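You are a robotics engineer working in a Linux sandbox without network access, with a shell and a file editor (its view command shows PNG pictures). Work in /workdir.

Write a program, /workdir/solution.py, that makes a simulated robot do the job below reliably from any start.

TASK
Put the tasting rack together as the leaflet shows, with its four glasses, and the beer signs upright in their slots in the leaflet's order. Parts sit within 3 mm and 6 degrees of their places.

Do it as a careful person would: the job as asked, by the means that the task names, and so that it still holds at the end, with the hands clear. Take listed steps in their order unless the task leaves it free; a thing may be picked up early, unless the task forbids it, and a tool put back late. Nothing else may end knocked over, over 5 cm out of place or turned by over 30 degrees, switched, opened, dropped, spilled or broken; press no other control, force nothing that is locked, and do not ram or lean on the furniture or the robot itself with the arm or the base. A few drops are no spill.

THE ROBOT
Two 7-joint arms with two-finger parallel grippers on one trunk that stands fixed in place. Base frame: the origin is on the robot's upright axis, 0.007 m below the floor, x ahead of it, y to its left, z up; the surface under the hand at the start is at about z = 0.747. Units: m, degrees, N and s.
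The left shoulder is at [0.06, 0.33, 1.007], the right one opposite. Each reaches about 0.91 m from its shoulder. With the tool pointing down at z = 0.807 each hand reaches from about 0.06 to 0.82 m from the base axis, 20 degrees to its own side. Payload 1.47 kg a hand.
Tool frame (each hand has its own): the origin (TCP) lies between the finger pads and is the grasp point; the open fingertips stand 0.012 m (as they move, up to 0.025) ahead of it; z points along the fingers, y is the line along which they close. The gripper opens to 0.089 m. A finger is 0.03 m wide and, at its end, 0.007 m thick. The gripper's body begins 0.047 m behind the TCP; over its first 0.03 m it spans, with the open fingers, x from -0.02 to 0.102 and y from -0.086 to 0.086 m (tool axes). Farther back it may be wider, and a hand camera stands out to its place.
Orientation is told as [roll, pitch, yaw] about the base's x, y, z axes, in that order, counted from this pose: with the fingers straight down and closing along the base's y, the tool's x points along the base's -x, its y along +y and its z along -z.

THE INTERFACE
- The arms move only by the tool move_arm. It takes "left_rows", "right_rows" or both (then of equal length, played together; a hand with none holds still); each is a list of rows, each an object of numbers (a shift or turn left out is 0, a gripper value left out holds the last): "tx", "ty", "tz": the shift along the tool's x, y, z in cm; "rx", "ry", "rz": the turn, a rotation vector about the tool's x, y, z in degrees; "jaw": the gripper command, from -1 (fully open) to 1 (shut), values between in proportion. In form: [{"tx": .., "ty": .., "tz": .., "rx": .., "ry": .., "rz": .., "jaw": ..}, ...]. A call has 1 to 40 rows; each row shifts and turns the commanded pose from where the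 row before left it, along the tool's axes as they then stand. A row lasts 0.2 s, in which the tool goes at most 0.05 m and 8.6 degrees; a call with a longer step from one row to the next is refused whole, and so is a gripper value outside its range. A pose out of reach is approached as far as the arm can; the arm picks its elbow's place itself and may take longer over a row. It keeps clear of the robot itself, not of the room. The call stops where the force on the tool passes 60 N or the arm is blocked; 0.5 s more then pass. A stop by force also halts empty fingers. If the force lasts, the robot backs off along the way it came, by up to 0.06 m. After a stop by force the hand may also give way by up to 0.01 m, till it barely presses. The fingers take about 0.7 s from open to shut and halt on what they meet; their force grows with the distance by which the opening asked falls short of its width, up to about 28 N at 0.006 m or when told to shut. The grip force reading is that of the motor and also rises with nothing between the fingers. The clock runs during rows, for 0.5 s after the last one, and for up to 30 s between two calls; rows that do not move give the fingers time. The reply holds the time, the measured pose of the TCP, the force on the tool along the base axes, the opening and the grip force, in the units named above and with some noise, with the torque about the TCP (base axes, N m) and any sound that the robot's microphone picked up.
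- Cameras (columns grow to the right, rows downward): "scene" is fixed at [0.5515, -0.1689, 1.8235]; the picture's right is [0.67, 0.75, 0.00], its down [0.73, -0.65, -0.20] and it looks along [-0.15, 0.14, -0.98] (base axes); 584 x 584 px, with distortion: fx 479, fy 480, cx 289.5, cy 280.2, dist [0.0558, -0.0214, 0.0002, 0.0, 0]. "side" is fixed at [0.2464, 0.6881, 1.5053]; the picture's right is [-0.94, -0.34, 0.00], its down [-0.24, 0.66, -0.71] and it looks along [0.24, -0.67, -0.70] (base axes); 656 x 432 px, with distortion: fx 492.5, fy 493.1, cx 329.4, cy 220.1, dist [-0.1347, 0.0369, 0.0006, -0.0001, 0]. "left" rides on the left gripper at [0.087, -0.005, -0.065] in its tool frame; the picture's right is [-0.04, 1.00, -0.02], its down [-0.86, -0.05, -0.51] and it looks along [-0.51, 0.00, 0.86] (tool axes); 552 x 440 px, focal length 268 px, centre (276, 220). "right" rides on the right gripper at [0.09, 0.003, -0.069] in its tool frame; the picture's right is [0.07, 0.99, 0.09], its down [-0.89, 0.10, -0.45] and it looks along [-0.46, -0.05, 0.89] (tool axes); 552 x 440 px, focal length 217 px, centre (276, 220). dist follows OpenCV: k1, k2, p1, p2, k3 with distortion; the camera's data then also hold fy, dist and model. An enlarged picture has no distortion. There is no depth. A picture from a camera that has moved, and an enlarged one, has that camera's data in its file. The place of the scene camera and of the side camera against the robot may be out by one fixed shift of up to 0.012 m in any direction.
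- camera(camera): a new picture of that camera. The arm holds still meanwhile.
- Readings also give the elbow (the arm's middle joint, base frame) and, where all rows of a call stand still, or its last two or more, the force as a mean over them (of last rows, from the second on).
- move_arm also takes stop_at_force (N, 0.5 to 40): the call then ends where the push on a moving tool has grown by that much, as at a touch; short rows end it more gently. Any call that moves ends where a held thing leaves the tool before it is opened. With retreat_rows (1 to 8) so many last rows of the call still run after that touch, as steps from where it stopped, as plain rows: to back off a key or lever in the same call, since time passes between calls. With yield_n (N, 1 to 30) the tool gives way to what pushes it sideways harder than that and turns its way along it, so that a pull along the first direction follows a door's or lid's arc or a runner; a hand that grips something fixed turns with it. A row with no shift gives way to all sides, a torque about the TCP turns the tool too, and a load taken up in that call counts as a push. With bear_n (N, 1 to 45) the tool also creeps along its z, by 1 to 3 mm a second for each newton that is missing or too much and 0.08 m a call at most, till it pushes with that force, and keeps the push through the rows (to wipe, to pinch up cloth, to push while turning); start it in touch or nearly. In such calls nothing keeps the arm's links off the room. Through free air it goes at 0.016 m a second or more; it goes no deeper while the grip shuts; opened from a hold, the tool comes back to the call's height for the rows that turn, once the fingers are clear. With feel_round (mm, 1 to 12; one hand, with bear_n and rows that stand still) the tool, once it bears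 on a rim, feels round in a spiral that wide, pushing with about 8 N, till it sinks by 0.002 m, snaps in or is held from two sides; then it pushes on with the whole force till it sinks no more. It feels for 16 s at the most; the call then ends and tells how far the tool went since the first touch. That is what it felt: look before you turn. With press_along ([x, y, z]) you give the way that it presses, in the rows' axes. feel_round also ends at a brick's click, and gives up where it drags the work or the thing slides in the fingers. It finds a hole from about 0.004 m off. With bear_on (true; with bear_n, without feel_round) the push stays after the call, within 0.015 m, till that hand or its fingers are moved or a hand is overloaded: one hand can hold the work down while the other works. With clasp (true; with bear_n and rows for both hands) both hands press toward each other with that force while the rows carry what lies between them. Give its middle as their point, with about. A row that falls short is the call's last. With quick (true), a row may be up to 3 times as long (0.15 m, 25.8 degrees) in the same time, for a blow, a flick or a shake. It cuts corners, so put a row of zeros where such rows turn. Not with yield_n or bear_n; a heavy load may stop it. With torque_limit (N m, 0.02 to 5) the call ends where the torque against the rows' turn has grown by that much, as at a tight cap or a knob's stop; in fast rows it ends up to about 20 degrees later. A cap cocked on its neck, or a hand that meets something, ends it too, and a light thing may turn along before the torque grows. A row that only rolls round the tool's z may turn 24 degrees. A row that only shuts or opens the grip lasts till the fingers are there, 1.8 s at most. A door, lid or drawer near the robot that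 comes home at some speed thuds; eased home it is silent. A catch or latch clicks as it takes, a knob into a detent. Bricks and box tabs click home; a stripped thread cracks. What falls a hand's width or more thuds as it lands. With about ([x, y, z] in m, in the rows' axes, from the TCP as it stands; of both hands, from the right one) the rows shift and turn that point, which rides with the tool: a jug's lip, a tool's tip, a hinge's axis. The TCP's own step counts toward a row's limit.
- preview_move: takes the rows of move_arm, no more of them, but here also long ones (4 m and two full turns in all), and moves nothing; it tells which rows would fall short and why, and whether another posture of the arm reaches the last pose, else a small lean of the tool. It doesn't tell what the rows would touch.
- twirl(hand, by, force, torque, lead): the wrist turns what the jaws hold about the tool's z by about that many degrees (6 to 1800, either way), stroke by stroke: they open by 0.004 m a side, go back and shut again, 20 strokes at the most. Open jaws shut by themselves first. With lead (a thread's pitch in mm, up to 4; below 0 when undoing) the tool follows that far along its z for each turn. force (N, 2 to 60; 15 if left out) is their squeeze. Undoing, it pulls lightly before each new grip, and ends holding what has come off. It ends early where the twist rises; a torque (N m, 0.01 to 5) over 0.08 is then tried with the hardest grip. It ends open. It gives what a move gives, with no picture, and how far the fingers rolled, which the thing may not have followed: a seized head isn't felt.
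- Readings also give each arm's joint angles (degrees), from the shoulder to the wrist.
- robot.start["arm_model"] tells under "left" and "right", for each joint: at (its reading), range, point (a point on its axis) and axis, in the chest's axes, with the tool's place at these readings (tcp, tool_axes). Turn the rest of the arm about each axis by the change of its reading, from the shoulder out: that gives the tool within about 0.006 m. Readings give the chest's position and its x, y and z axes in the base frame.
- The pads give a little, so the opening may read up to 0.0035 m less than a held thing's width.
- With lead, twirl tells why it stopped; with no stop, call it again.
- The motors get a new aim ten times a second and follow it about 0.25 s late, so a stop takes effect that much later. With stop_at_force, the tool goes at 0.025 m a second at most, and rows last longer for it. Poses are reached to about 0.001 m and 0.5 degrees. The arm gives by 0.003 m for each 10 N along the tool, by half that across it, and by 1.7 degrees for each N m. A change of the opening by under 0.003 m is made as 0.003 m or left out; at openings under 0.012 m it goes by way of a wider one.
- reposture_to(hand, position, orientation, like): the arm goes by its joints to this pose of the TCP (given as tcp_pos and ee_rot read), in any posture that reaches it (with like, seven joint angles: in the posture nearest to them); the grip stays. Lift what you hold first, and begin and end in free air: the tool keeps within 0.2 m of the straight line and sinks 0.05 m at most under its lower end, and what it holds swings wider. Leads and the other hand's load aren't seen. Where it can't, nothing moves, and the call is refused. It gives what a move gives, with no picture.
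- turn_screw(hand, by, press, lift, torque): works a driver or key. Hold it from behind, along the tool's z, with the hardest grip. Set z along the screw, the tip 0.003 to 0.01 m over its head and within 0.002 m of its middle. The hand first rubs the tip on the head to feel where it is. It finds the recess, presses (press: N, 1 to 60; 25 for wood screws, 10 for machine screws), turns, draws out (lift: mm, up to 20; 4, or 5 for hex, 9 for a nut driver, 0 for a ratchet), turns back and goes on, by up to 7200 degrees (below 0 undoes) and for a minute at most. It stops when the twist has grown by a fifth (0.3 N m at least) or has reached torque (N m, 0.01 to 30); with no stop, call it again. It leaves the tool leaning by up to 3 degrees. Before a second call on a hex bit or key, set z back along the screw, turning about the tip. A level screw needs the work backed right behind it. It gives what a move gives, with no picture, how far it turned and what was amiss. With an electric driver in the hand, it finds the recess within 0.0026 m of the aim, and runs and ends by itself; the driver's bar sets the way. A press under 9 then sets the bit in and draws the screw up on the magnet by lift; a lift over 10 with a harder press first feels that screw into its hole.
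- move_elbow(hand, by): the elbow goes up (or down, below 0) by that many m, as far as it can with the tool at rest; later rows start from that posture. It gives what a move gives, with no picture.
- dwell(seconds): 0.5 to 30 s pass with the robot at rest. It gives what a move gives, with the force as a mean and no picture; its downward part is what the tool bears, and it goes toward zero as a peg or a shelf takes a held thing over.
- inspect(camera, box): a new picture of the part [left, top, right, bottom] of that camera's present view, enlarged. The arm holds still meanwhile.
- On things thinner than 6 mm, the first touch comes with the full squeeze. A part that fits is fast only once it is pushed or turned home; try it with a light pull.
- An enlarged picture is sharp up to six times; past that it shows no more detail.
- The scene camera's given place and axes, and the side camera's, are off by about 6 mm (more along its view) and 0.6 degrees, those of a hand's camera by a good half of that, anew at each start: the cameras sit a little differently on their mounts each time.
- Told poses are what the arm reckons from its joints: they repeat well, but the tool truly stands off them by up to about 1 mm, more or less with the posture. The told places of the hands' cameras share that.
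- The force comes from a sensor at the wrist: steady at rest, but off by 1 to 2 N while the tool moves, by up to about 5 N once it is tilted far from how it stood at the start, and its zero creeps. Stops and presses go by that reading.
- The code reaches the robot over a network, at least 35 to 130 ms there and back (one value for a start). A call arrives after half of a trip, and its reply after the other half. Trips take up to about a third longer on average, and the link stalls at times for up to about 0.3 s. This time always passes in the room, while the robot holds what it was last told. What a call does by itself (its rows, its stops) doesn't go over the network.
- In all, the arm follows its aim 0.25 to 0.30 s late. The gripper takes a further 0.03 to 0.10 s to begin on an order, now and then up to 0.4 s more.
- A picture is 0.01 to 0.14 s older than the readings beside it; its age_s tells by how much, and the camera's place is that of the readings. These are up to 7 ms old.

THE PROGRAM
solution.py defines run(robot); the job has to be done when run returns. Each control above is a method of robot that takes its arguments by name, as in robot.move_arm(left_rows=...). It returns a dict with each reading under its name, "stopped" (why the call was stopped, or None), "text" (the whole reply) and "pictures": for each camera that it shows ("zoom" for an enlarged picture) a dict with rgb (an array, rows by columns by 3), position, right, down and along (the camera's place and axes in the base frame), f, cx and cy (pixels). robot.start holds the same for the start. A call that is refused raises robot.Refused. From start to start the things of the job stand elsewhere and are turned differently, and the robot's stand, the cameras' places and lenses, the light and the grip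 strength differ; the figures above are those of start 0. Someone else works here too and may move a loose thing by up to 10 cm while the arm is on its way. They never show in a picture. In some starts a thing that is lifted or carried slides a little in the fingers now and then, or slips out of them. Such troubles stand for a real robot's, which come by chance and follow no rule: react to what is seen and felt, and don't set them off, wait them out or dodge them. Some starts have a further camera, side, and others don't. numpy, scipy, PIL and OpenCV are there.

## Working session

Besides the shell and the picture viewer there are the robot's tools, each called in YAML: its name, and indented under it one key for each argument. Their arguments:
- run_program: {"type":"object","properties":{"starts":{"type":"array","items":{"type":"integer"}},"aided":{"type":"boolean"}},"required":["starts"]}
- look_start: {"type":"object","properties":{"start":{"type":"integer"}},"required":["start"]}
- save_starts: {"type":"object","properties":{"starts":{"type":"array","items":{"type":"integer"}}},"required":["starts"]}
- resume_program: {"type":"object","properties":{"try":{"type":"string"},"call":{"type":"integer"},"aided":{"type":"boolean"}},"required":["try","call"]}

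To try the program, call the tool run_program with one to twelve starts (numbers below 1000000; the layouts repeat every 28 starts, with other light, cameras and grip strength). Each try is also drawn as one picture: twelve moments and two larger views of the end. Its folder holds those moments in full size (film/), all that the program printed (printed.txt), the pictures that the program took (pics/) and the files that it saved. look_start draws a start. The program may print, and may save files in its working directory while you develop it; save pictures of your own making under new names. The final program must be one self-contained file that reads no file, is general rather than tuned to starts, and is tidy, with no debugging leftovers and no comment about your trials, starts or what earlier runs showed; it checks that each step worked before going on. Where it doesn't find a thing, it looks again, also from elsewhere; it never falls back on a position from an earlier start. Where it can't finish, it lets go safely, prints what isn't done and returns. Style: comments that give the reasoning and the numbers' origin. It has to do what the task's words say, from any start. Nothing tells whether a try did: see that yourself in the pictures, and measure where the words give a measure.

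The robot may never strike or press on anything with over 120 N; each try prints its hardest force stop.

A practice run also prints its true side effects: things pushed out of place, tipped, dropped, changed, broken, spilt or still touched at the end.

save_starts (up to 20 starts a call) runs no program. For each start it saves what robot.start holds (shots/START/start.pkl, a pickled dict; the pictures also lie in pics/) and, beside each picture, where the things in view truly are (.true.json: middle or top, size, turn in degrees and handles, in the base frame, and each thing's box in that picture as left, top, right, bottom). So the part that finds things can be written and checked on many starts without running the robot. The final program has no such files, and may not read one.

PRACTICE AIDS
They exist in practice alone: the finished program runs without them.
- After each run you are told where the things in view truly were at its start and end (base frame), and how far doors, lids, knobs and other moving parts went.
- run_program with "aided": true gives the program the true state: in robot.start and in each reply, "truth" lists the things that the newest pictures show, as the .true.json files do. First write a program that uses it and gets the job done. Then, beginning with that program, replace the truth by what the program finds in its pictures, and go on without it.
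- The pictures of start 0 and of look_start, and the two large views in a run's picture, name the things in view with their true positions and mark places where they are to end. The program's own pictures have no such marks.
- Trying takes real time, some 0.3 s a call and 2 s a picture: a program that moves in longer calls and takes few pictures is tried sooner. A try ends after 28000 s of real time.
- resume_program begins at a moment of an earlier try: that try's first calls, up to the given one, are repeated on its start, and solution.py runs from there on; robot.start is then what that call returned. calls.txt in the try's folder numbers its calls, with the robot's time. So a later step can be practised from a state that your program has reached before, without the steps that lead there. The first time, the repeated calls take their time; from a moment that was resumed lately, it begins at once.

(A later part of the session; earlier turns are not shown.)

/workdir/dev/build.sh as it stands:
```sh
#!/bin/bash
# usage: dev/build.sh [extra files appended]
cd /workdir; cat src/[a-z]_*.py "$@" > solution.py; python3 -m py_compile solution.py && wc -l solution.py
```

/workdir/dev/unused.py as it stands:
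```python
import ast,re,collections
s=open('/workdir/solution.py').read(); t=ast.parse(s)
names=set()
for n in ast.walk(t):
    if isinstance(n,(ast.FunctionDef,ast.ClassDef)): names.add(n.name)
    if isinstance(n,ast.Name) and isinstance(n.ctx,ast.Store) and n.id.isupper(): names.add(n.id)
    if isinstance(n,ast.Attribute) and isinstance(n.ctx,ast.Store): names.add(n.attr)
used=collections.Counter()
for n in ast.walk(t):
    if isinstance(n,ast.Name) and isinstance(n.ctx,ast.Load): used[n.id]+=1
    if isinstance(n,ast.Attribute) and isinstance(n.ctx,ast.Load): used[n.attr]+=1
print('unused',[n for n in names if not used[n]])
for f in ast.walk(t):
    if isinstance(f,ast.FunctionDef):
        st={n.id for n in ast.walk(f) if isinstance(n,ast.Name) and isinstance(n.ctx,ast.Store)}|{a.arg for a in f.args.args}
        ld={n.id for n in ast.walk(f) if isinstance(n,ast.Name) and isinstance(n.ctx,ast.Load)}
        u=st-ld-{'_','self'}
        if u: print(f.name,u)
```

```bash
cd /workdir && dev/build.sh && python3 dev/unused.py; sed -n 1,420p solution.py
```

```text
2533 solution.py
unused ['run']
pieces {'eye'}
"""Assembles the tasting rack in the leaflet's steps: uprights, rail, beer signs, glasses.

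The holes have only 1.3 mm of play, less than the cameras' told places are off. So the cameras are first
gauged on the paddle, and each thing is then measured by fitting its shape to the edges in enlarged pictures.
One hand carries a part while the other one watches it from the side. Nothing is pushed in: at any touch the
part is lifted and aimed anew. Each step is checked, and a part that slips or is moved is searched for.
"""

import collections
import contextlib
import copy
import itertools

import cv2
import numpy as np
from scipy.spatial.transform import Rotation

MM = 0.001
DEG = np.pi / 180
X, Y, Z = np.eye(3)


# ---------------------------------------------------------------------------
# Frames (4 x 4 matrices; metres and radians throughout)
# ---------------------------------------------------------------------------

def frame(position=(0, 0, 0), rotation=None):
    T = np.eye(4)
    T[:3, 3] = position
    if rotation is not None:
        T[:3, :3] = rotation
    return T


def shift(x=0.0, y=0.0, z=0.0):
    return frame((x, y, z))


def turn(vector):
    return frame(rotation=Rotation.from_rotvec(vector).as_matrix())


def flat(position, yaw):
    """A level frame at this position."""
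    return frame(position) @ turn(Z * yaw)


def nudge(six):
    """The frame of a shift (first three) and a rotation vector (last three)."""
    return frame(six[:3]) @ turn(six[3:])


def six_of(T):
    return np.r_[T[:3, 3], Rotation.from_matrix(T[:3, :3]).as_rotvec()]


def inverse(T):
    return frame(-T[:3, :3].T @ T[:3, 3], T[:3, :3].T)


def apply(T, points):
    return np.asarray(points) @ T[:3, :3].T + T[:3, 3]


def yaw_of(T):
    return np.arctan2(T[1, 0], T[0, 0])


def lean_of(T):
    """The angle between a frame's z and the vertical."""
    return np.arccos(np.clip(T[2, 2], -1, 1))


def wrap(angle, period=2 * np.pi):
    return (angle + period / 2) % period - period / 2


def norm(v):
    return np.linalg.norm(v, axis=-1)


def unit(v):
    return v / np.maximum(norm(v), 1e-12)[..., None]


def dot(a, b):
    return (a * b).sum(-1)


def ring(centre, radius):
    """Twelve points on a level circle."""
    return np.array([apply(flat(centre, degrees * DEG), X * radius) for degrees in range(0, 360, 30)])


def best_of(scored):
    """The tuple with the highest first item."""
    return max(scored, key=lambda item: item[0])


def spread(x, y, z, rx, ry, rz):
    """Standard deviations of a pose along and about its own axes, given in mm and degrees."""
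    return np.array([x * MM, y * MM, z * MM, rx * DEG, ry * DEG, rz * DEG])


# ---------------------------------------------------------------------------
# The kit's shapes
# ---------------------------------------------------------------------------
# Proportions in mm for a kit whose rail is 340 mm long, measured in enlarged
# pictures. All parts of a kit share one size factor, which is found by looking.

SIZE_ABOUT = 0.98 * MM              # the kits differ from that by up to 8 percent
BOARD = (340.0, 113.1, 18.4)        # the paddle without its handle
HANDLE = (82.0, 35.0)
MORTISE = (13.6, 32.0)
MORTISE_X, RACK_Y = 150.4, 20.6     # the uprights' places on the board
SLOT = (48.8, 6.45)
SLOT_Y = -37.0
STATIONS = (102.0, 34.0, -34.0, -102.0)   # slots and glass holes, from the handle on
RAIL = (339.6, 59.7, 12.2)
RAIL_MORTISE = (13.6, 32.0)
HOLE_RADIUS = 24.9
UPRIGHT = (60.0, 12.3, 42.0)        # between its shoulders
TENON = (30.6, 13.0)                # width and length, the same at both ends
SIGN = (47.5, 5.2, 43.4)
SIGN_DEPTH = 9.3                    # how deep a sign stands in a slot
GLASS = (20.2, 27.1, 94.6)          # radius at the foot and at the rim, height
GLASS_WALL = 2.1
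BLOCK = (148.5, 202.4, 18.4)
STOCK = [(46.4, y, 90) for y in (-51.5, 51.5)] + [(-36.0, y, 0) for y in (-81, -27, 27, 81)]   # its slots
BEVEL = 1.2
SHEET = (448.0, 320.0)              # the leaflet, which has a size factor of its own
SHEET_LEAN = 60 * DEG
PANEL = ((-140.0, 85.0), (-5.0, 165.0))   # the part of the sheet in which the finished rack is drawn
DRAWING = [(-103, 57), (8, 33), (13, 40), (37, 34), (43, 38), (43, 46), (21, 50), (22, 58), (17, 61), (21, 73),
           (-90, 97), (-97, 84), (-93, 77), (-103, 62)]   # the outline of that drawing's wooden parts
DRAWN_SIGNS = np.linspace((-12, 51), (-78, 66), 4)        # the middles of its signs, from the handle on

TAPS = np.linspace(-0.4, 0.4, 5)    # where a piece of edge is sampled, along its length


class Shape:
    """A thing's form, in nominal mm. A box is its middle and its half size."""

    def __init__(self):
        self.lines, self.rings = [], []                 # its sharp edges
        self.solids = []                                # boxes that hide what is behind them
        self.keep_out = []                              # further boxes that a hand must not enter
        self.patterned = []                             # boxes that show more edges than the shape has
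        self._pieces = {}

    def line(self, a, b, normals, widths, bevel=0.0):
        """An edge between two faces, with their outward normals and their widths."""
        self.lines.append((np.array(a, float), np.array(b, float), np.array(normals, float), widths, bevel))

    def box(self, centre, size, bevel=0.0, without=None):
        """A solid box; the edges round the face whose normal is `without` are left out."""
        centre, half = np.array(centre, float), np.array(size) / 2
        self.solids.append((centre, half))
        for k in range(3):
            i, j = (k + 1) % 3, (k + 2) % 3
            for si, sj in itertools.product((-1, 1), repeat=2):
                normals = np.eye(3)[[i, j]] * [[si], [sj]]
                if without is not None and (normals @ without).max() > 0.5:
                    continue
                middle, along = centre + normals.sum(0) * half, np.eye(3)[k] * half
                self.line(middle - along, middle + along, normals, (size[j], size[i]), bevel)

    def pocket(self, x, y, size, depth):
        """The rim of a rectangular hole in the face z = 0."""
        for k, side in itertools.product((0, 1), (-1, 1)):
            out, along = np.eye(3)[k] * side, np.eye(3)[1 - k] * size[1 - k] / 2
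            middle = np.array([x, y, 0]) + out * size[k] / 2
            self.line(middle - along, middle + along, (Z, -out), (10.0, depth))

    def pieces(self, length, eye):
        """The edges cut into pieces: sample points, face normals, face widths, bevel, the edge's number."""
        if length not in self._pieces:
            parts = [cut_line(*line, length) for line in self.lines]
            parts += [cut_ring(*circle, length) for circle in self.rings]
            self._pieces[length] = joined(parts)
        return self._pieces[length]


def joined(parts):
    numbers = np.repeat(np.arange(len(parts)), [len(part[0]) for part in parts])
    return [np.concatenate(column) for column in zip(*parts)] + [numbers]


def cut_line(a, b, normals, widths, bevel, length):
    trim = unit(b - a) * max(bevel, 0.1 * length)       # corners are blurred or rounded
    a, b = a + trim, b - trim
    n = max(1, int(round(norm(b - a) / length)))
    t = (np.arange(n)[:, None] + 0.5 + TAPS) / n
    return (a + t[..., None] * (b - a), np.tile(normals, (n, 1, 1)),
            np.tile(np.array(widths, float), (n, 1)), np.full(n, bevel))


def cut_ring(centre, radius, up, outward, widths, length):
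    """A level circle between a flat face (normal `up` * z) and a wall (`outward` = 1 or -1)."""
    n = max(12, int(round(2 * np.pi * radius / length)))
    angle = (np.arange(n)[:, None] + TAPS) * 2 * np.pi / n
    radial = np.stack([np.cos(angle), np.sin(angle), 0 * angle], -1)
    normals = np.stack([np.tile(Z * up, (n, 1)), outward * radial[:, 2]], 1)
    return centre + radius * radial, normals, np.tile(np.array(widths, float), (n, 1)), np.zeros(n)


class GlassShape(Shape):
    """A see-through cone, origin under its foot. Its outline depends on the eye's place."""

    def __init__(self):
        super().__init__()
        foot, rim, height = GLASS
        self.keep_out = [(Z * height / 2, np.array([a * rim, b * rim, height / 2])) for a, b in ((1, 0.6), (0.6, 1))]
        self.patterned = self.keep_out
        # For rough searches it has 12 facets, whose upper and lower edges show from every side.
        for degrees in range(0, 360, 30):
            before, out, after, following = (turn(Z * (degrees + k) * DEG)[:3, 0] for k in (-15, 0, 15, 30))
            self.line(out * foot, out * rim + Z * height, (before, after), (0, 0))
            for radius, z in ((foot, 0.0), (rim, height)):
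                self.line(out * radius + Z * z, following * radius + Z * z, (Z, -Z), (0, 0))

    def pieces(self, length, eye):
        foot, rim, height = GLASS
        wide = (99.0, 99.0)
        parts = [cut_ring(Z * height, rim, 1, 1, wide, length),
                 cut_ring(Z * height, rim - GLASS_WALL, 1, -1, wide, length)]
        slope = (rim - foot) / height
        grazing = (foot + slope * eye[2]) / max(norm(eye[:2]), 1e-6)
        if grazing < 0.97:
            base = cut_ring(Z * 0.0, foot, -1, 1, wide, length)
            base[1][:, 1] = unit(base[1][:, 1] - slope * Z)
            parts.append(base)
            for side in (-1, 1):
                angle = np.arctan2(eye[1], eye[0]) + side * np.arccos(max(grazing, -1))
                out = np.array([np.cos(angle), np.sin(angle), 0])
                parts.append(cut_line(out * foot, out * rim + Z * height,
                                      np.array([unit(eye), -unit(eye)]), wide, 0.0, length))
        return joined(parts)


def paddle_shape():
    """Origin in the middle of the board's top, x toward the handle, the slots at -y."""
    shape = Shape()
    shape.box((0, 0, -BOARD[2] / 2), BOARD)
    handle = np.array([(BOARD[0] + HANDLE[0]) / 2, 0, -BOARD[2] / 2]), np.array([*HANDLE, BOARD[2] + 2]) / 2
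    shape.solids.append(handle)
    shape.patterned = [handle]
    for x in (-MORTISE_X, MORTISE_X):
        shape.pocket(x, RACK_Y, MORTISE, TENON[1])
    for x in STATIONS:
        shape.pocket(x, SLOT_Y, SLOT, SIGN_DEPTH)
    return shape


def rail_shape():
    """Origin in the middle of its top, x along it."""
    shape = Shape()
    shape.box((0, 0, -RAIL[2] / 2), RAIL)
    for x in (-MORTISE_X, MORTISE_X):
        shape.pocket(x, 0, RAIL_MORTISE, RAIL[2])
    shape.rings = [(X * x, HOLE_RADIUS, 1, -1, (10.0, RAIL[2])) for x in STATIONS]
    return shape


def upright_shape():
    """Origin between its lower shoulders, y through its thickness."""
    shape = Shape()
    tenon = (TENON[0], UPRIGHT[1], TENON[1])
    shape.box((0, 0, UPRIGHT[2] / 2), UPRIGHT, BEVEL)
    whole, shape.lines = shape.lines, []
    for a, b, *faces in whole:
        if a[0] == b[0]:
            shape.line(a, b, *faces)
        else:                                           # the tenons are flush with the faces
            shoulder = X * (UPRIGHT[0] - TENON[0]) / 2
            shape.line(a, a + shoulder, *faces)
            shape.line(b - shoulder, b, *faces)
    shape.box((0, 0, UPRIGHT[2] + TENON[1] / 2), tenon, BEVEL, without=-Z)
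    shape.box((0, 0, -TENON[1] / 2), tenon, BEVEL, without=Z)
    return shape


def sign_shape():
    """Origin where it leaves its slot, y through its thickness."""
    shape = Shape()
    shape.box((0, 0, SIGN[2] / 2 - SIGN_DEPTH), SIGN, BEVEL)
    shape.patterned = shape.solids
    return shape


def block_shape():
    """Origin in the middle of its top; the uprights stand at +x, the signs at -x."""
    shape = Shape()
    shape.box((0, 0, -BLOCK[2] / 2), BLOCK)
    for x, y, degrees in STOCK:
        shape.pocket(x, y, MORTISE if degrees else SLOT, SIGN_DEPTH)
    return shape


def leaflet_shape():
    """Origin in the middle of the sheet's lower edge, x to its right, y up it."""
    shape = Shape()
    shape.box((0, SHEET[1] / 2, -1), (*SHEET, 2))
    shape.patterned = shape.solids
    shape.keep_out = [(np.array([0, SHEET[1] / 2, -60]), np.array([SHEET[0] / 2 + 5, SHEET[1] / 2 + 5, 63]))]
    return shape


# ---------------------------------------------------------------------------
# Pictures, and fitting shapes to their edges
# ---------------------------------------------------------------------------

class Pose:
    """A frame that a fit may change."""

    def __init__(self, T=None):
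        self.T = np.eye(4) if T is None else T


class Error(Pose):
    """A small correction of a told pose; a fit expects it to be nil."""


class Size:
    """Metres for each mm of the nominal shapes."""

    def __init__(self, unit_length=MM):
        self.mm = unit_length


class Body(Pose):
    SEEN = np.ones(6)           # the shifts and turns that show in a picture

    def __init__(self, name, shape, size, T=None):
        super().__init__(T)
        self.name, self.shape, self.size = name, shape, size

    def placed(self, boxes, T):
        return [(T @ frame(centre * self.size.mm), half * self.size.mm) for centre, half in boxes]

    def solids(self):
        return self.placed(self.shape.solids, self.T)

    def bulk(self, T=None):
        return self.placed(self.shape.solids + self.shape.keep_out, self.T if T is None else T)

    def corners(self, T=None):
        signs = np.array(list(itertools.product((-1, 1), repeat=3)))
        return np.concatenate([apply(box, signs * half) for box, half in self.bulk(T)])

    def at(self, x=0.0, y=0.0, z=0.0, degrees=0.0):
        """A frame on the body, given in nominal mm."""
        return self.T @ flat(np.array([x, y, z]) * self.size.mm, degrees * DEG)


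def solids_of(bodies):
    return [box for body in bodies for box in body.solids()]


class View:
    """A picture. `mount` corrects its camera's told place, `wobble` this picture's alone."""

    def __init__(self, picture, mount, wobble=None, screens=()):
        self.rgb = np.ascontiguousarray(picture["rgb"])
        self.smooth = cv2.GaussianBlur(self.rgb.astype(np.float32), (0, 0), 0.7)
        self.told = frame(picture["position"], Rotation.from_matrix(
            np.array([picture[k] for k in ("right", "down", "along")]).T).as_matrix())
        self.focal = np.array([picture["f"], picture.get("fy", picture["f"])], float)
        # The told centre counts from the picture's corner, arrays from the first pixel's middle.
        self.centre = np.array([picture["cx"], picture["cy"]], float) - 0.5
        self.distortion = picture.get("dist")
        self.extent = np.array(self.rgb.shape[1::-1])
        self.mount, self.wobble = mount, wobble or Error()
        self.screens = list(screens)                    # boxes round the robot's own parts
        self._derived = {}

    @property
    def T(self):
        return self.told @ self.mount.T @ self.wobble.T

    def project(self, points):
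        """Pixels of base-frame points; far outside for those that the lens cannot see."""
        local = apply(inverse(self.T), points)
        unseen = local[..., 2] < 0.01
        ray = local[..., :2] / np.maximum(local[..., 2:], 0.01)
        if self.distortion is not None:
            k1, k2, p1, p2, k3 = self.distortion
            x, y, r2 = ray[..., 0], ray[..., 1], dot(ray, ray)
            unseen = unseen | (r2 > 1.2)                # the polynomial folds back out there
            ray = ray * (1 + r2 * (k1 + r2 * (k2 + r2 * k3)))[..., None] + np.stack(
                [2 * p1 * x * y + p2 * (r2 + 2 * x * x), p1 * (r2 + 2 * y * y) + 2 * p2 * x * y], -1)
        return np.where(unseen[..., None], -1e4, ray * self.focal + self.centre)

    def shows(self, pixels, margin=0.0):
        return ((pixels >= margin) & (pixels <= self.extent - 1 - margin)).all(-1)

    def colours(self, pixels):
        grid = pixels.reshape(len(pixels), -1, 2).astype(np.float32)
        found = cv2.remap(self.smooth, grid, None, cv2.INTER_LINEAR, borderMode=cv2.BORDER_REPLICATE)
        return found.reshape(*pixels.shape[:-1], 3)

    def clear(self):
        """The pixels that the robot does not cover."""
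        if "clear" not in self._derived:
            grid = np.stack(np.meshgrid(*(np.arange(2, n, 4) for n in self.extent)), -1)
            far = apply(self.T, 2 * np.dstack([(grid - self.centre) / self.focal, np.ones(grid.shape[:2])]))
            covered = hidden(far.reshape(-1, 3), self.T[:3, 3], self.screens).reshape(grid.shape[:2])
            covered = cv2.dilate(covered.astype(np.uint8), np.ones((3, 3)))
            self._derived["clear"] = cv2.resize(covered, self.rgb.shape[1::-1]) == 0
        return self._derived["clear"]

    def edge_field(self):
        """For 12 directions of the normal: toward 1 on such an edge, below 0 on one across it."""
        if "edges" not in self._derived:
            soft = cv2.GaussianBlur(self.smooth, (0, 0), 0.8)
            soft -= cv2.GaussianBlur(soft, (0, 0), 6)   # shadows and stains have no sharp edges
            dx, dy = (cv2.Sobel(soft, -1, *order) for order in ((1, 0), (0, 1)))
            slope = np.array([norm(dx * np.cos(a) + dy * np.sin(a)) for a in np.arange(12) * np.pi / 12], np.float32)
            slope = slope ** 2 / (slope ** 2 + (3 * np.median(slope[:, ::3, ::3])) ** 2 + 1e-6)
            self._derived["edges"] = (slope - np.roll(slope, 6, 0)).astype(np.float16)
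```

```bash
cd /workdir && cat src/k_plan.py src/l_job.py
```

```text
# ---------------------------------------------------------------------------
# Choosing the hand, the hold and any stop on the way
# ---------------------------------------------------------------------------

LET_GO = 0.004              # each finger opens this far to let go

Leg = collections.namedtuple("Leg", "cost arm grasp source seat")


class Planner:
    """Plans how one part is moved. `failures` weighs against the arms and holds that have not worked for it."""

    def __init__(self, job, part, failures):
        self.job, self.part, self.fallen = job, part, lean_of(part.T) > 10 * DEG
        grasps = part.grasps() + (part.fallen_grasps() if self.fallen else [])
        self.holds = list(itertools.product(job.arms, grasps))
        self.hold_costs = np.array([grasp.cost + failures[arm] + failures[arm, grasp.kind]
                                    for arm, grasp in self.holds])
        self.boxes = job.obstacles(part)
        self.hands, self.known_costs = {}, {}

    def room(self, tool, grasp, opened):
        """The least distance of the hand from the table and from all but the part, as it opens."""
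        if (grasp.width, opened) not in self.hands:
            boxes = hand_boxes(np.eye(4), grasp.width + 2 * opened) + finger_boxes(np.eye(4), grasp.width)
            self.hands[grasp.width, opened] = skin(boxes)
        points = apply(tool, self.hands[grasp.width, opened]) + 0.003 * grasp.low * Z   # low tips are meant to touch
        return min(clearance(points, self.boxes), points[:, 2].min() - self.job.table_z)

    def pose_cost(self, arm, tool, grasp, opened):
        """The hand comes from above, so it leans by 60 degrees at most and closes about level."""
        slant = abs(tool[2, 1])
        if tool[2, 2] > -0.48 or slant > 0.6:
            return np.inf
        key = (arm, grasp.width, opened, *np.round(tool, 4).ravel())
        if key not in self.known_costs:
            strain = max(self.job.strain(arm, shift(z=rise) @ tool) for rise in (0.0, 0.06))
            room = self.room(tool, grasp, opened) if strain < np.inf else 0
            self.known_costs[key] = 4 * slant + strain + max(1 - room / 0.005, 0) if room > MM else np.inf
        return self.known_costs[key]

    def taking(self, T):
        """For each hold, the cost of taking the part from this frame."""
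        return self.hold_costs + [self.pose_cost(arm, T @ grasp.T, grasp, grasp.room)
                                  + 2 * norm((T @ grasp.T)[:3, 3] - arm.shoulder) for arm, grasp in self.holds]

    def putting(self, seat):
        """For each turn at which the part fits a seat and for each hold, the cost of putting it there."""
        frames = [seat.turned(degrees).T for degrees in self.part.TURNS]
        return np.array([[self.pose_cost(arm, T @ grasp.T, grasp, LET_GO) + 0.1 * norm(T[:3, 0] - self.part.T[:3, 0])
                          for arm, grasp in self.holds] for T in frames])

    def empty_holes(self):
        """The holes in the paddle and the block in which the part can wait."""
        job, part, holes = self.job, self.part, []
        if part in job.uprights:
            holes = [(job.paddle, (x, RACK_Y, 90)) for x in (-MORTISE_X, MORTISE_X)]
            holes += [(job.block, hole) for hole in STOCK[:2]]
        elif part in job.signs:
            holes = [(job.paddle, (x, SLOT_Y, 0)) for x in STATIONS] + [(job.block, hole) for hole in STOCK[2:]]
        seats = [Seat(holder.at(x, y, 0, degrees), holder) for holder, (x, y, degrees) in holes]
        seats = [seat for seat in seats if all(norm(other.T[:3, 3] - seat.T[:3, 3]) > 0.025 for other in job.parts)]
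        if part in job.signs and lean_of(part.T) > 100 * DEG:
            # No hand turns a sign over at one go, but it also fits a slot on its side.
            rise = shift(z=(SIGN[0] - SIGN[2]) / 2 * job.size.mm)
            rolls = rise @ part.about_middle(90 * Y), rise @ part.about_middle(-90 * Y), part.about_middle(180 * Y)
            seats += [Seat(seat.T @ roll, seat.holder) for seat in seats for roll in rolls]
        return seats

    def bare_spots(self, rest):
        """Roomy spots on the table, in handy places, at which the part can rest in this way."""
        points = at_height(GROUND, self.job.table_z)
        room = cv2.distanceTransform(self.job.bare_table(points).astype(np.uint8), cv2.DIST_L2, 3) * CELL
        seats = []
        for handy in ((0.5, -0.25), (0.5, 0.0), (0.5, 0.25)):
            spot = points.reshape(-1, 3)[(norm(GROUND - handy) - 6 * np.minimum(room, 0.08)).argmin()]
            headings = range(0, 360 if rest.any() else 180, 45)
            seats += [Seat(self.part.resting(rest, spot, degrees)) for degrees in headings]
        return [seat for seat in seats if clearance(skin(self.part.bulk(seat.T)), self.boxes) > 0.012]

    def stages(self):
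        """Ever less steady places at which the part can be set down to be taken anew."""
        yield self.empty_holes()
        for rest in self.part.RESTS if self.fallen else self.part.RESTS[:1]:
            yield self.bare_spots(rest)

    def cheapest_leg(self, seat, stops):
        """The first leg of the cheapest way to the seat by up to four of the stops (each a cost and a seat)."""
        ends = [seat] + [stop for _, stop in stops]
        putting = np.array([self.putting(end) for end in ends])
        leaving = np.reshape([cost + self.taking(stop.T) for cost, stop in stops], (-1, len(self.holds)))
        onward = np.r_[0, np.full(len(stops), np.inf)]  # from each end to the seat
        for _ in range(5):
            by_end = putting.min(1) + onward[:, None]
            onward[1:] = (leaving + by_end.min(0)).min(1)
        sources = self.part.alike()
        total = np.array([self.taking(source) for source in sources]) + by_end.min(0)
        source, hold = np.unravel_index(total.argmin(), total.shape)
        end = by_end[:, hold].argmin()
        return Leg(total.min(), *self.holds[hold], sources[source],
                   ends[end].turned(self.part.TURNS[putting[end, :, hold].argmin()]))

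    def first_leg(self, seat):
        """The first leg of the best way to the seat: straight there, or else by way of stops."""
        stops, best = [], self.cheapest_leg(seat, [])
        for cost, stage in enumerate(self.stages(), 1):
            if best.cost < 4 + 2 * cost:                # a further stop could hardly be better
                break
            stops += [(cost, stop) for stop in stage]
            best = self.cheapest_leg(seat, stops)
        if best.cost == np.inf:
            raise Impasse(f"no hand can bring the {self.part.name} to its place")
        return best


# ---------------------------------------------------------------------------
# The job
# ---------------------------------------------------------------------------

# A hole has 1.3 mm of play, so after two misses the aim is varied in such steps (mm): mostly along
# the pads, where the hand's own camera judges worst.
NUDGES = ((0, 0), (0, 0), (1.3, 0), (-1.3, 0), (0, 1), (0, -1), (2.5, 0), (-2.5, 0))
CLOSE = spread(0.6, 0.6, 0.5, 0.6, 0.6, 0.6)           # a part that is right where it is expected


class Assembler(Surveyor):
    def __init__(self, robot):
        super().__init__(robot)
        self.strayed = set()                            # the paddle or the block, once it was missed
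        self.places = {}                                # where each part belongs

    # -- measuring ----------------------------------------------------------

    def close_ups(self, points, margin, holder):
        """Pictures of the points from the hands, nearest first, each lined up on the holder if there is one."""
        def distance(arm):
            return norm(self.rig.sight(arm.side).T[:3, 3] - points.mean(0))

        # A camera's aim is good to about 0.15 degrees: too little from afar, unless it can be lined up.
        views = [self.rig.close_up(arm.side, points, margin) for arm in sorted(self.arms, key=distance)
                 if in_sight(self.rig.sight(arm.side), points) > 0.2 and distance(arm) < (0.8 if holder else 0.42)]
        if holder:
            self.follow_holder(views, holder)
        return views

    def line_up(self, views, holder, prior):
        """Fit the holder, and each picture's own small error. Returns how well the worst picture then agrees."""
        # The rail hides much of the paddle, but its own edges then tie the pictures together.
        # It has 1.3 mm of play each way.
        rails = {part: spread(1, 1, 0.3, 0.3, 0.1, 0.25) for part in self.carry_along(holder) if part is self.rail}
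        views = shaded(views, [box for glass in self.glasses for box in glass.bulk()], -0.004)   # glass bends the view
        for view in views:
            view.wobble.T = np.eye(4)
        fit(views, [holder], {holder: prior}, self.known)
        self.carry_along(holder)
        for view in views:
            fit([view], [holder, *rails], {view.wobble: 3 * WOBBLE}, self.known)
        priors = {holder: spread(1.5, 1.5, 0, 0, 0, 0.4), **rails, **{view.wobble: WOBBLE for view in views}}
        fit(views, [holder, *rails], priors, self.known, search=False)
        shares = [support([view], body, self.known) for view in views for body in (holder, *rails)]
        self.carry_along(holder)
        return min((share for share, count in shares if count >= 12), default=1.0)

    def follow_holder(self, views, holder):
        """Measure where the paddle or the block lies now: they are loose, and a touch may shift them."""
        def agreement(mm):
            holder.T = before
            return self.line_up(views, holder, spread(mm, mm, 0, 0, 0, mm / 3))

        before, results = holder.T, []
        for mm in (0.6, 3, 7):
            results.append((agreement(mm) - 0.01 * mm, mm))   # a larger shift has to fit clearly better
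            if results[-1][0] > 0.7:
                return
        if agreement(best_of(results)[1]) < 0.5:
            holder.T = before
            self.carry_along(holder)
            self.strayed.add(holder)
            raise Mishap(f"the {holder.name} is not where it was")

    def measure(self, views, part, *loose):
        expected = part.T
        if self.settle(views, part, expected, np.minimum(loose[0], CLOSE), *loose) < 0.45:
            part.T = expected
            raise Mishap(f"the {part.name} is not where it should be")

    # -- handling -----------------------------------------------------------

    def over(self, tool, part):
        """The pose above a hold, in the plane of the pads, at which the hand can open fully."""
        way = unit(Z - tool[2, 1] * tool[:3, 1])
        points, boxes = skin(hand_boxes(tool, OPEN) + finger_boxes(tool, OPEN / 2)), self.obstacles(part)
        heights = np.arange(0.045, 0.12, 0.012)
        return frame(way * next((h for h in heights if clearance(points + h * way, boxes) > 0.004), heights[-1])) @ tool

    def pick(self, arm, part, grasp):
        self.travel(arm, self.over(part.T @ grasp.T, part), OPEN)
        views = self.close_ups(part.corners(), 0.04, part.seat and part.seat.holder)
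        self.measure(views, part, part.doubt())
        goal = part.T @ grasp.T
        above = self.over(goal, part)
        self.go(arm, straight(arm.command, above, 0.005) + [above] * 3, grasp.width + 2 * grasp.room)
        if grasp.low and abs(part.T[2, 1]) > 0.99:
            # A flat part is only a few mm thick, so the surface is felt for. The tips advance as they close.
            touched = arm.follow(straight(above, shift(z=-0.007) @ goal, 0.003), stop_at_force=3)
            advance = (fingertip(grasp.width) - fingertip(arm.width)) * -goal[2, 2]
            blocked = arm.tool[2, 3] > goal[2, 3] + 0.002
            self.go(arm, [shift(z=advance + 0.0006) @ arm.tool if touched else goal])
        else:
            blocked = arm.follow(straight(above, goal, 0.004), stop_at_force=6) and arm.tool[2, 3] > goal[2, 3] + 0.003
        if blocked:
            raise Mishap(f"the fingers met something on their way to the {part.name}")
        self.go(arm, [arm.command] * 3, 0.0)
        if not -0.005 < arm.width - grasp.width < 0.005 or arm.width < 0.0012:
            raise Mishap(f"the fingers closed to {arm.width / MM:.0f} mm on the {part.name}")
        arm.load, arm.in_hand, part.seat = part, inverse(arm.tool) @ part.T, None
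        goal = arm.command
        if arm.follow(straight(goal, shift(z=part.DEPTH * self.size.mm / 2 + 0.014) @ goal, 0.005), stop_at_force=20):
            arm.follow([arm.command] * 3, 0.0)          # a stop also halts fingers that have lost their hold
            if arm.load:
                arm.follow(straight(arm.command, goal, 0.003), stop_at_force=20)
            arm.load = None
            raise Mishap(f"the {part.name} did not come up")

    def aim(self, arm, part, seat):
        """Measure the held part against its hole, and bring it over that. Returns the tool's pose at the seat."""
        for _ in range(3):
            views = self.close_ups(np.r_[part.corners(), part.corners(seat.T)], 0.025, seat.holder)
            # Between the pads it can only slide in their plane and swing about the closing line.
            closing = np.abs(arm.in_hand[1, :3])
            slid = spread(*(4 - 3.4 * closing), *(0.8 + 5 * closing))
            self.measure(views, part, slid, 2.5 * slid)
            arm.in_hand = inverse(arm.tool) @ part.T
            home = seat.T @ inverse(arm.in_hand)
            if norm(home[:2, 3] - arm.tool[:2, 3]) < 0.004 and norm(six_of(inverse(home) @ arm.tool)[3:]) < 3 * DEG:
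                break
            hover = part.hovering(home)
            self.go(arm, straight(arm.command, hover, 0.004) + [hover])
        return home

    def insert(self, arm, part, seat):
        """Lower the part into its hole. It needs no push, so at any touch it is lifted and aimed anew."""
        self.travel(arm, shift(z=0.01) @ part.hovering(seat.T) @ inverse(arm.in_hand))   # it may slide down on the way
        # The hand's own camera looks along its pads, so a view across them adds the most.
        self.watch(arm.other, part.with_hole(seat), [arm.command], along=arm.command[:3, 1], inertia=1.5)
        entries = 0
        for along, across in NUDGES:
            home = self.aim(arm, part, seat)
            home = frame((along * np.cross(home[:3, 1], Z) + across * home[:3, 1]) * MM) @ home
            hover = part.hovering(home)
            self.go(arm, straight(arm.command, hover, 0.004) + [hover])
            arm.follow(straight(hover, shift(z=-0.0015) @ home, 0.002), stop_at_force=5)
            if not arm.load:
                raise Mishap(f"the {part.name} slipped out of the fingers")
            missing, depth = part.T[2, 3] - seat.T[2, 3], part.DEPTH * self.size.mm
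            if missing < min(0.3 * depth, 0.005):       # the hole guides it from there
                return
            self.go(arm, straight(arm.command, hover, 0.005))
            entries += missing < 0.5 * depth
            if entries == 2:                            # the aim was right twice, so the hold is what is wrong
                break
        raise Mishap(f"the {part.name} does not go in")

    def lower(self, arm, distance):
        """Lower the hand till what it holds touches."""
        arm.follow(straight(arm.command, shift(z=-distance) @ arm.command, 0.003), stop_at_force=3)

    def put(self, arm, part, seat):
        if seat.holder:
            self.insert(arm, part, seat)
        else:
            self.travel(arm, shift(z=0.025) @ seat.T @ inverse(arm.in_hand))
            self.lower(arm, 0.032)
        self.let_go(arm, part)

    def let_go(self, arm, part):
        """Open a little, as neighbours may stand close, rise, and open fully."""
        arm.load = None
        self.go(arm, [arm.command] * 3, arm.width + 2 * LET_GO + 0.002)
        self.go(arm, straight(arm.command, shift(z=0.01) @ self.over(arm.command, part), 0.01))
        self.go(arm, [arm.command] * 3, OPEN)

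    def inspect(self, part, seat):
        self.measure(self.close_ups(part.corners(), 0.025, seat.holder), part, spread(1.5, 1.5, 2, 2, 2, 2))
        if seat.holder and part.sits_in(seat):
            part.seat = Seat(part.T, seat.holder)

    def bring(self, part, leg):
        _, arm, grasp, part.T, seat = leg
        origin = part.seat or Seat(part.T)
        take, arrival = self.over(part.T @ grasp.T, part), part.hovering(seat.T) @ grasp.T
        # The way across may be low, or 0.2 m high to clear the glasses.
        high = [self.raised(arm, pose, self.table_z + 0.2) for pose in (take, arrival)]
        busy = arm.sweep(arm.command, take) + arm.sweep(*high) + arm.sweep(take, arrival)
        self.watch(arm.other, part.with_hole(seat), busy, along=arrival[:3, 1])
        self.pick(arm, part, grasp)
        try:
            self.put(arm, part, seat)
        finally:
            # A part that could not be fitted goes back: into its slot, or else just onto that place.
            for back in (origin, Seat(origin.T)):
                with contextlib.suppress(Mishap):
                    if arm.load:
                        self.put(arm, part, back)
        self.inspect(part, seat)

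    def free_hands(self):
        """Set down whatever is still held, and get the fingers out from among the things."""
        for arm in self.arms:
            part = arm.load
            if part:
                self.lower(arm, part.corners()[:, 2].min() - self.table_z + 0.01)
            if arm.width < OPEN - 0.003:
                with contextlib.suppress(Mishap):
                    self.let_go(arm, part)

    def install(self, part, seat, lost=False):
        """Bring a part into its seat; returns whether it sits there. After a mishap the things are found anew."""
        self.places[part] = seat
        failures, origin, patience = collections.Counter(), part.T, 12
        while patience > 0:
            leg = None
            try:
                for holder in list(self.strayed):
                    self.find_again(holder)
                if lost:
                    self.locate(part, [origin, seat.T])
                    lost = False
                if part.sits_in(seat):
                    part.seat = Seat(part.T, seat.holder)
                    return True
                leg, origin = Planner(self, part, failures).first_leg(seat), part.T
                self.bring(part, leg)
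            except Mishap as mishap:
                print(f"Looking again: {mishap}.")
                self.free_hands()
                lost = True
                if leg:
                    blame = 4.0 if isinstance(mishap, Impasse) else 0.3
                    failures.update({(leg.arm, leg.grasp.kind): blame, leg.arm: blame / 3})
            patience -= 1 if leg else 5                 # where nothing was moved, another round finds little new
        return False

    def install_all(self, places):
        """One of the leaflet's steps. A part that can't be got at is tried again when the others are out of its way."""
        for part, seat in [place for place in places if not self.install(*place)]:
            if not self.install(part, seat, lost=True):
                raise Mishap(f"the {part.name} could not be fitted")

    def find_again(self, holder):
        views = [self.look_round(at_height(holder.T[:2, 3], self.table_z)), self.rig.picture("scene")]
        self.search(holder.name, lambda newest: self.find_holder(newest, holder), views)
        self.strayed.remove(holder)

    # -- the leaflet's steps ------------------------------------------------

    def assemble(self):
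        """Uprights, rail, signs, glasses. Far places come first, so that near ones can serve as stops."""
        paddle = self.paddle

        def far_first(places):
            return sorted(places, key=lambda place: -norm(place[1].T[:3, 3] - self.block.T[:3, 3]))

        mortises = [Seat(paddle.at(x, RACK_Y, 0, 90), paddle) for x in (-MORTISE_X, MORTISE_X)]
        self.install_all(far_first(zip(self.uprights, mortises)))
        first, second = (upright.at(z=UPRIGHT[2] + RAIL[2])[:3, 3] for upright in self.uprights)
        across, on_rest = flat((first + second) / 2, np.arctan2(*(second - first)[1::-1])), self.rail.T[:3, 3]
        self.install_all([(self.rail, Seat(across, paddle))])
        self.map_rest([self.look_round(on_rest), self.rig.picture("scene")], on_rest)   # all of it shows now
        self.install_all(far_first(zip(self.signs, [Seat(paddle.at(x, SLOT_Y), paddle) for x in STATIONS])))
        # A glass is aimed at its place on the paddle. Its taper then centres the rail, which has a little play.
        self.install_all(zip(self.glasses, [Seat(paddle.at(x, RACK_Y), paddle) for x in STATIONS]))

    def seems_in_place(self, views, part):
        """Whether the pictures still show a part as it was put. What is out of their sight was checked then."""
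        expected = part.T
        share, count = support(views, part, self.known)
        confirmed = count < 12 or share > 0.55 or self.settle(views, part, expected, CLOSE) > 0.6
        part.T = expected
        return confirmed

    def review(self):
        """Draw both hands well back and look the rack over; whatever is not seen in its place is seen to."""
        for arm in self.arms:
            self.watch(arm, self.paddle.corners()[:8], [arm.other.command], stands=HIGH_STANDS)
        views = self.close_ups(np.concatenate([part.corners() for part in self.parts]), 0.02, self.paddle)
        # The rail hides the uprights, but it could not be in its place without them.
        amiss = [part for part in (self.rail, *self.signs, *self.glasses) if not self.seems_in_place(views, part)]
        for part in amiss:
            self.install(part, self.places[part], lost=True)
        return not amiss

    def unfinished(self):
        return [part.name for part in self.parts
                if not (part.seat and part in self.places and part.sits_in(self.places[part]))]


def run(robot):
    job = Assembler(robot)
    try:
        job.survey()
        job.assemble()
        if not job.review():
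            job.review()
    except (Mishap, robot.Refused) as mishap:
        print(f"Giving up: {mishap}.")
    finally:
        job.free_hands()
    missing = job.unfinished()
    print(f"Not in place: {', '.join(missing)}." if missing else "The rack is complete.")
```

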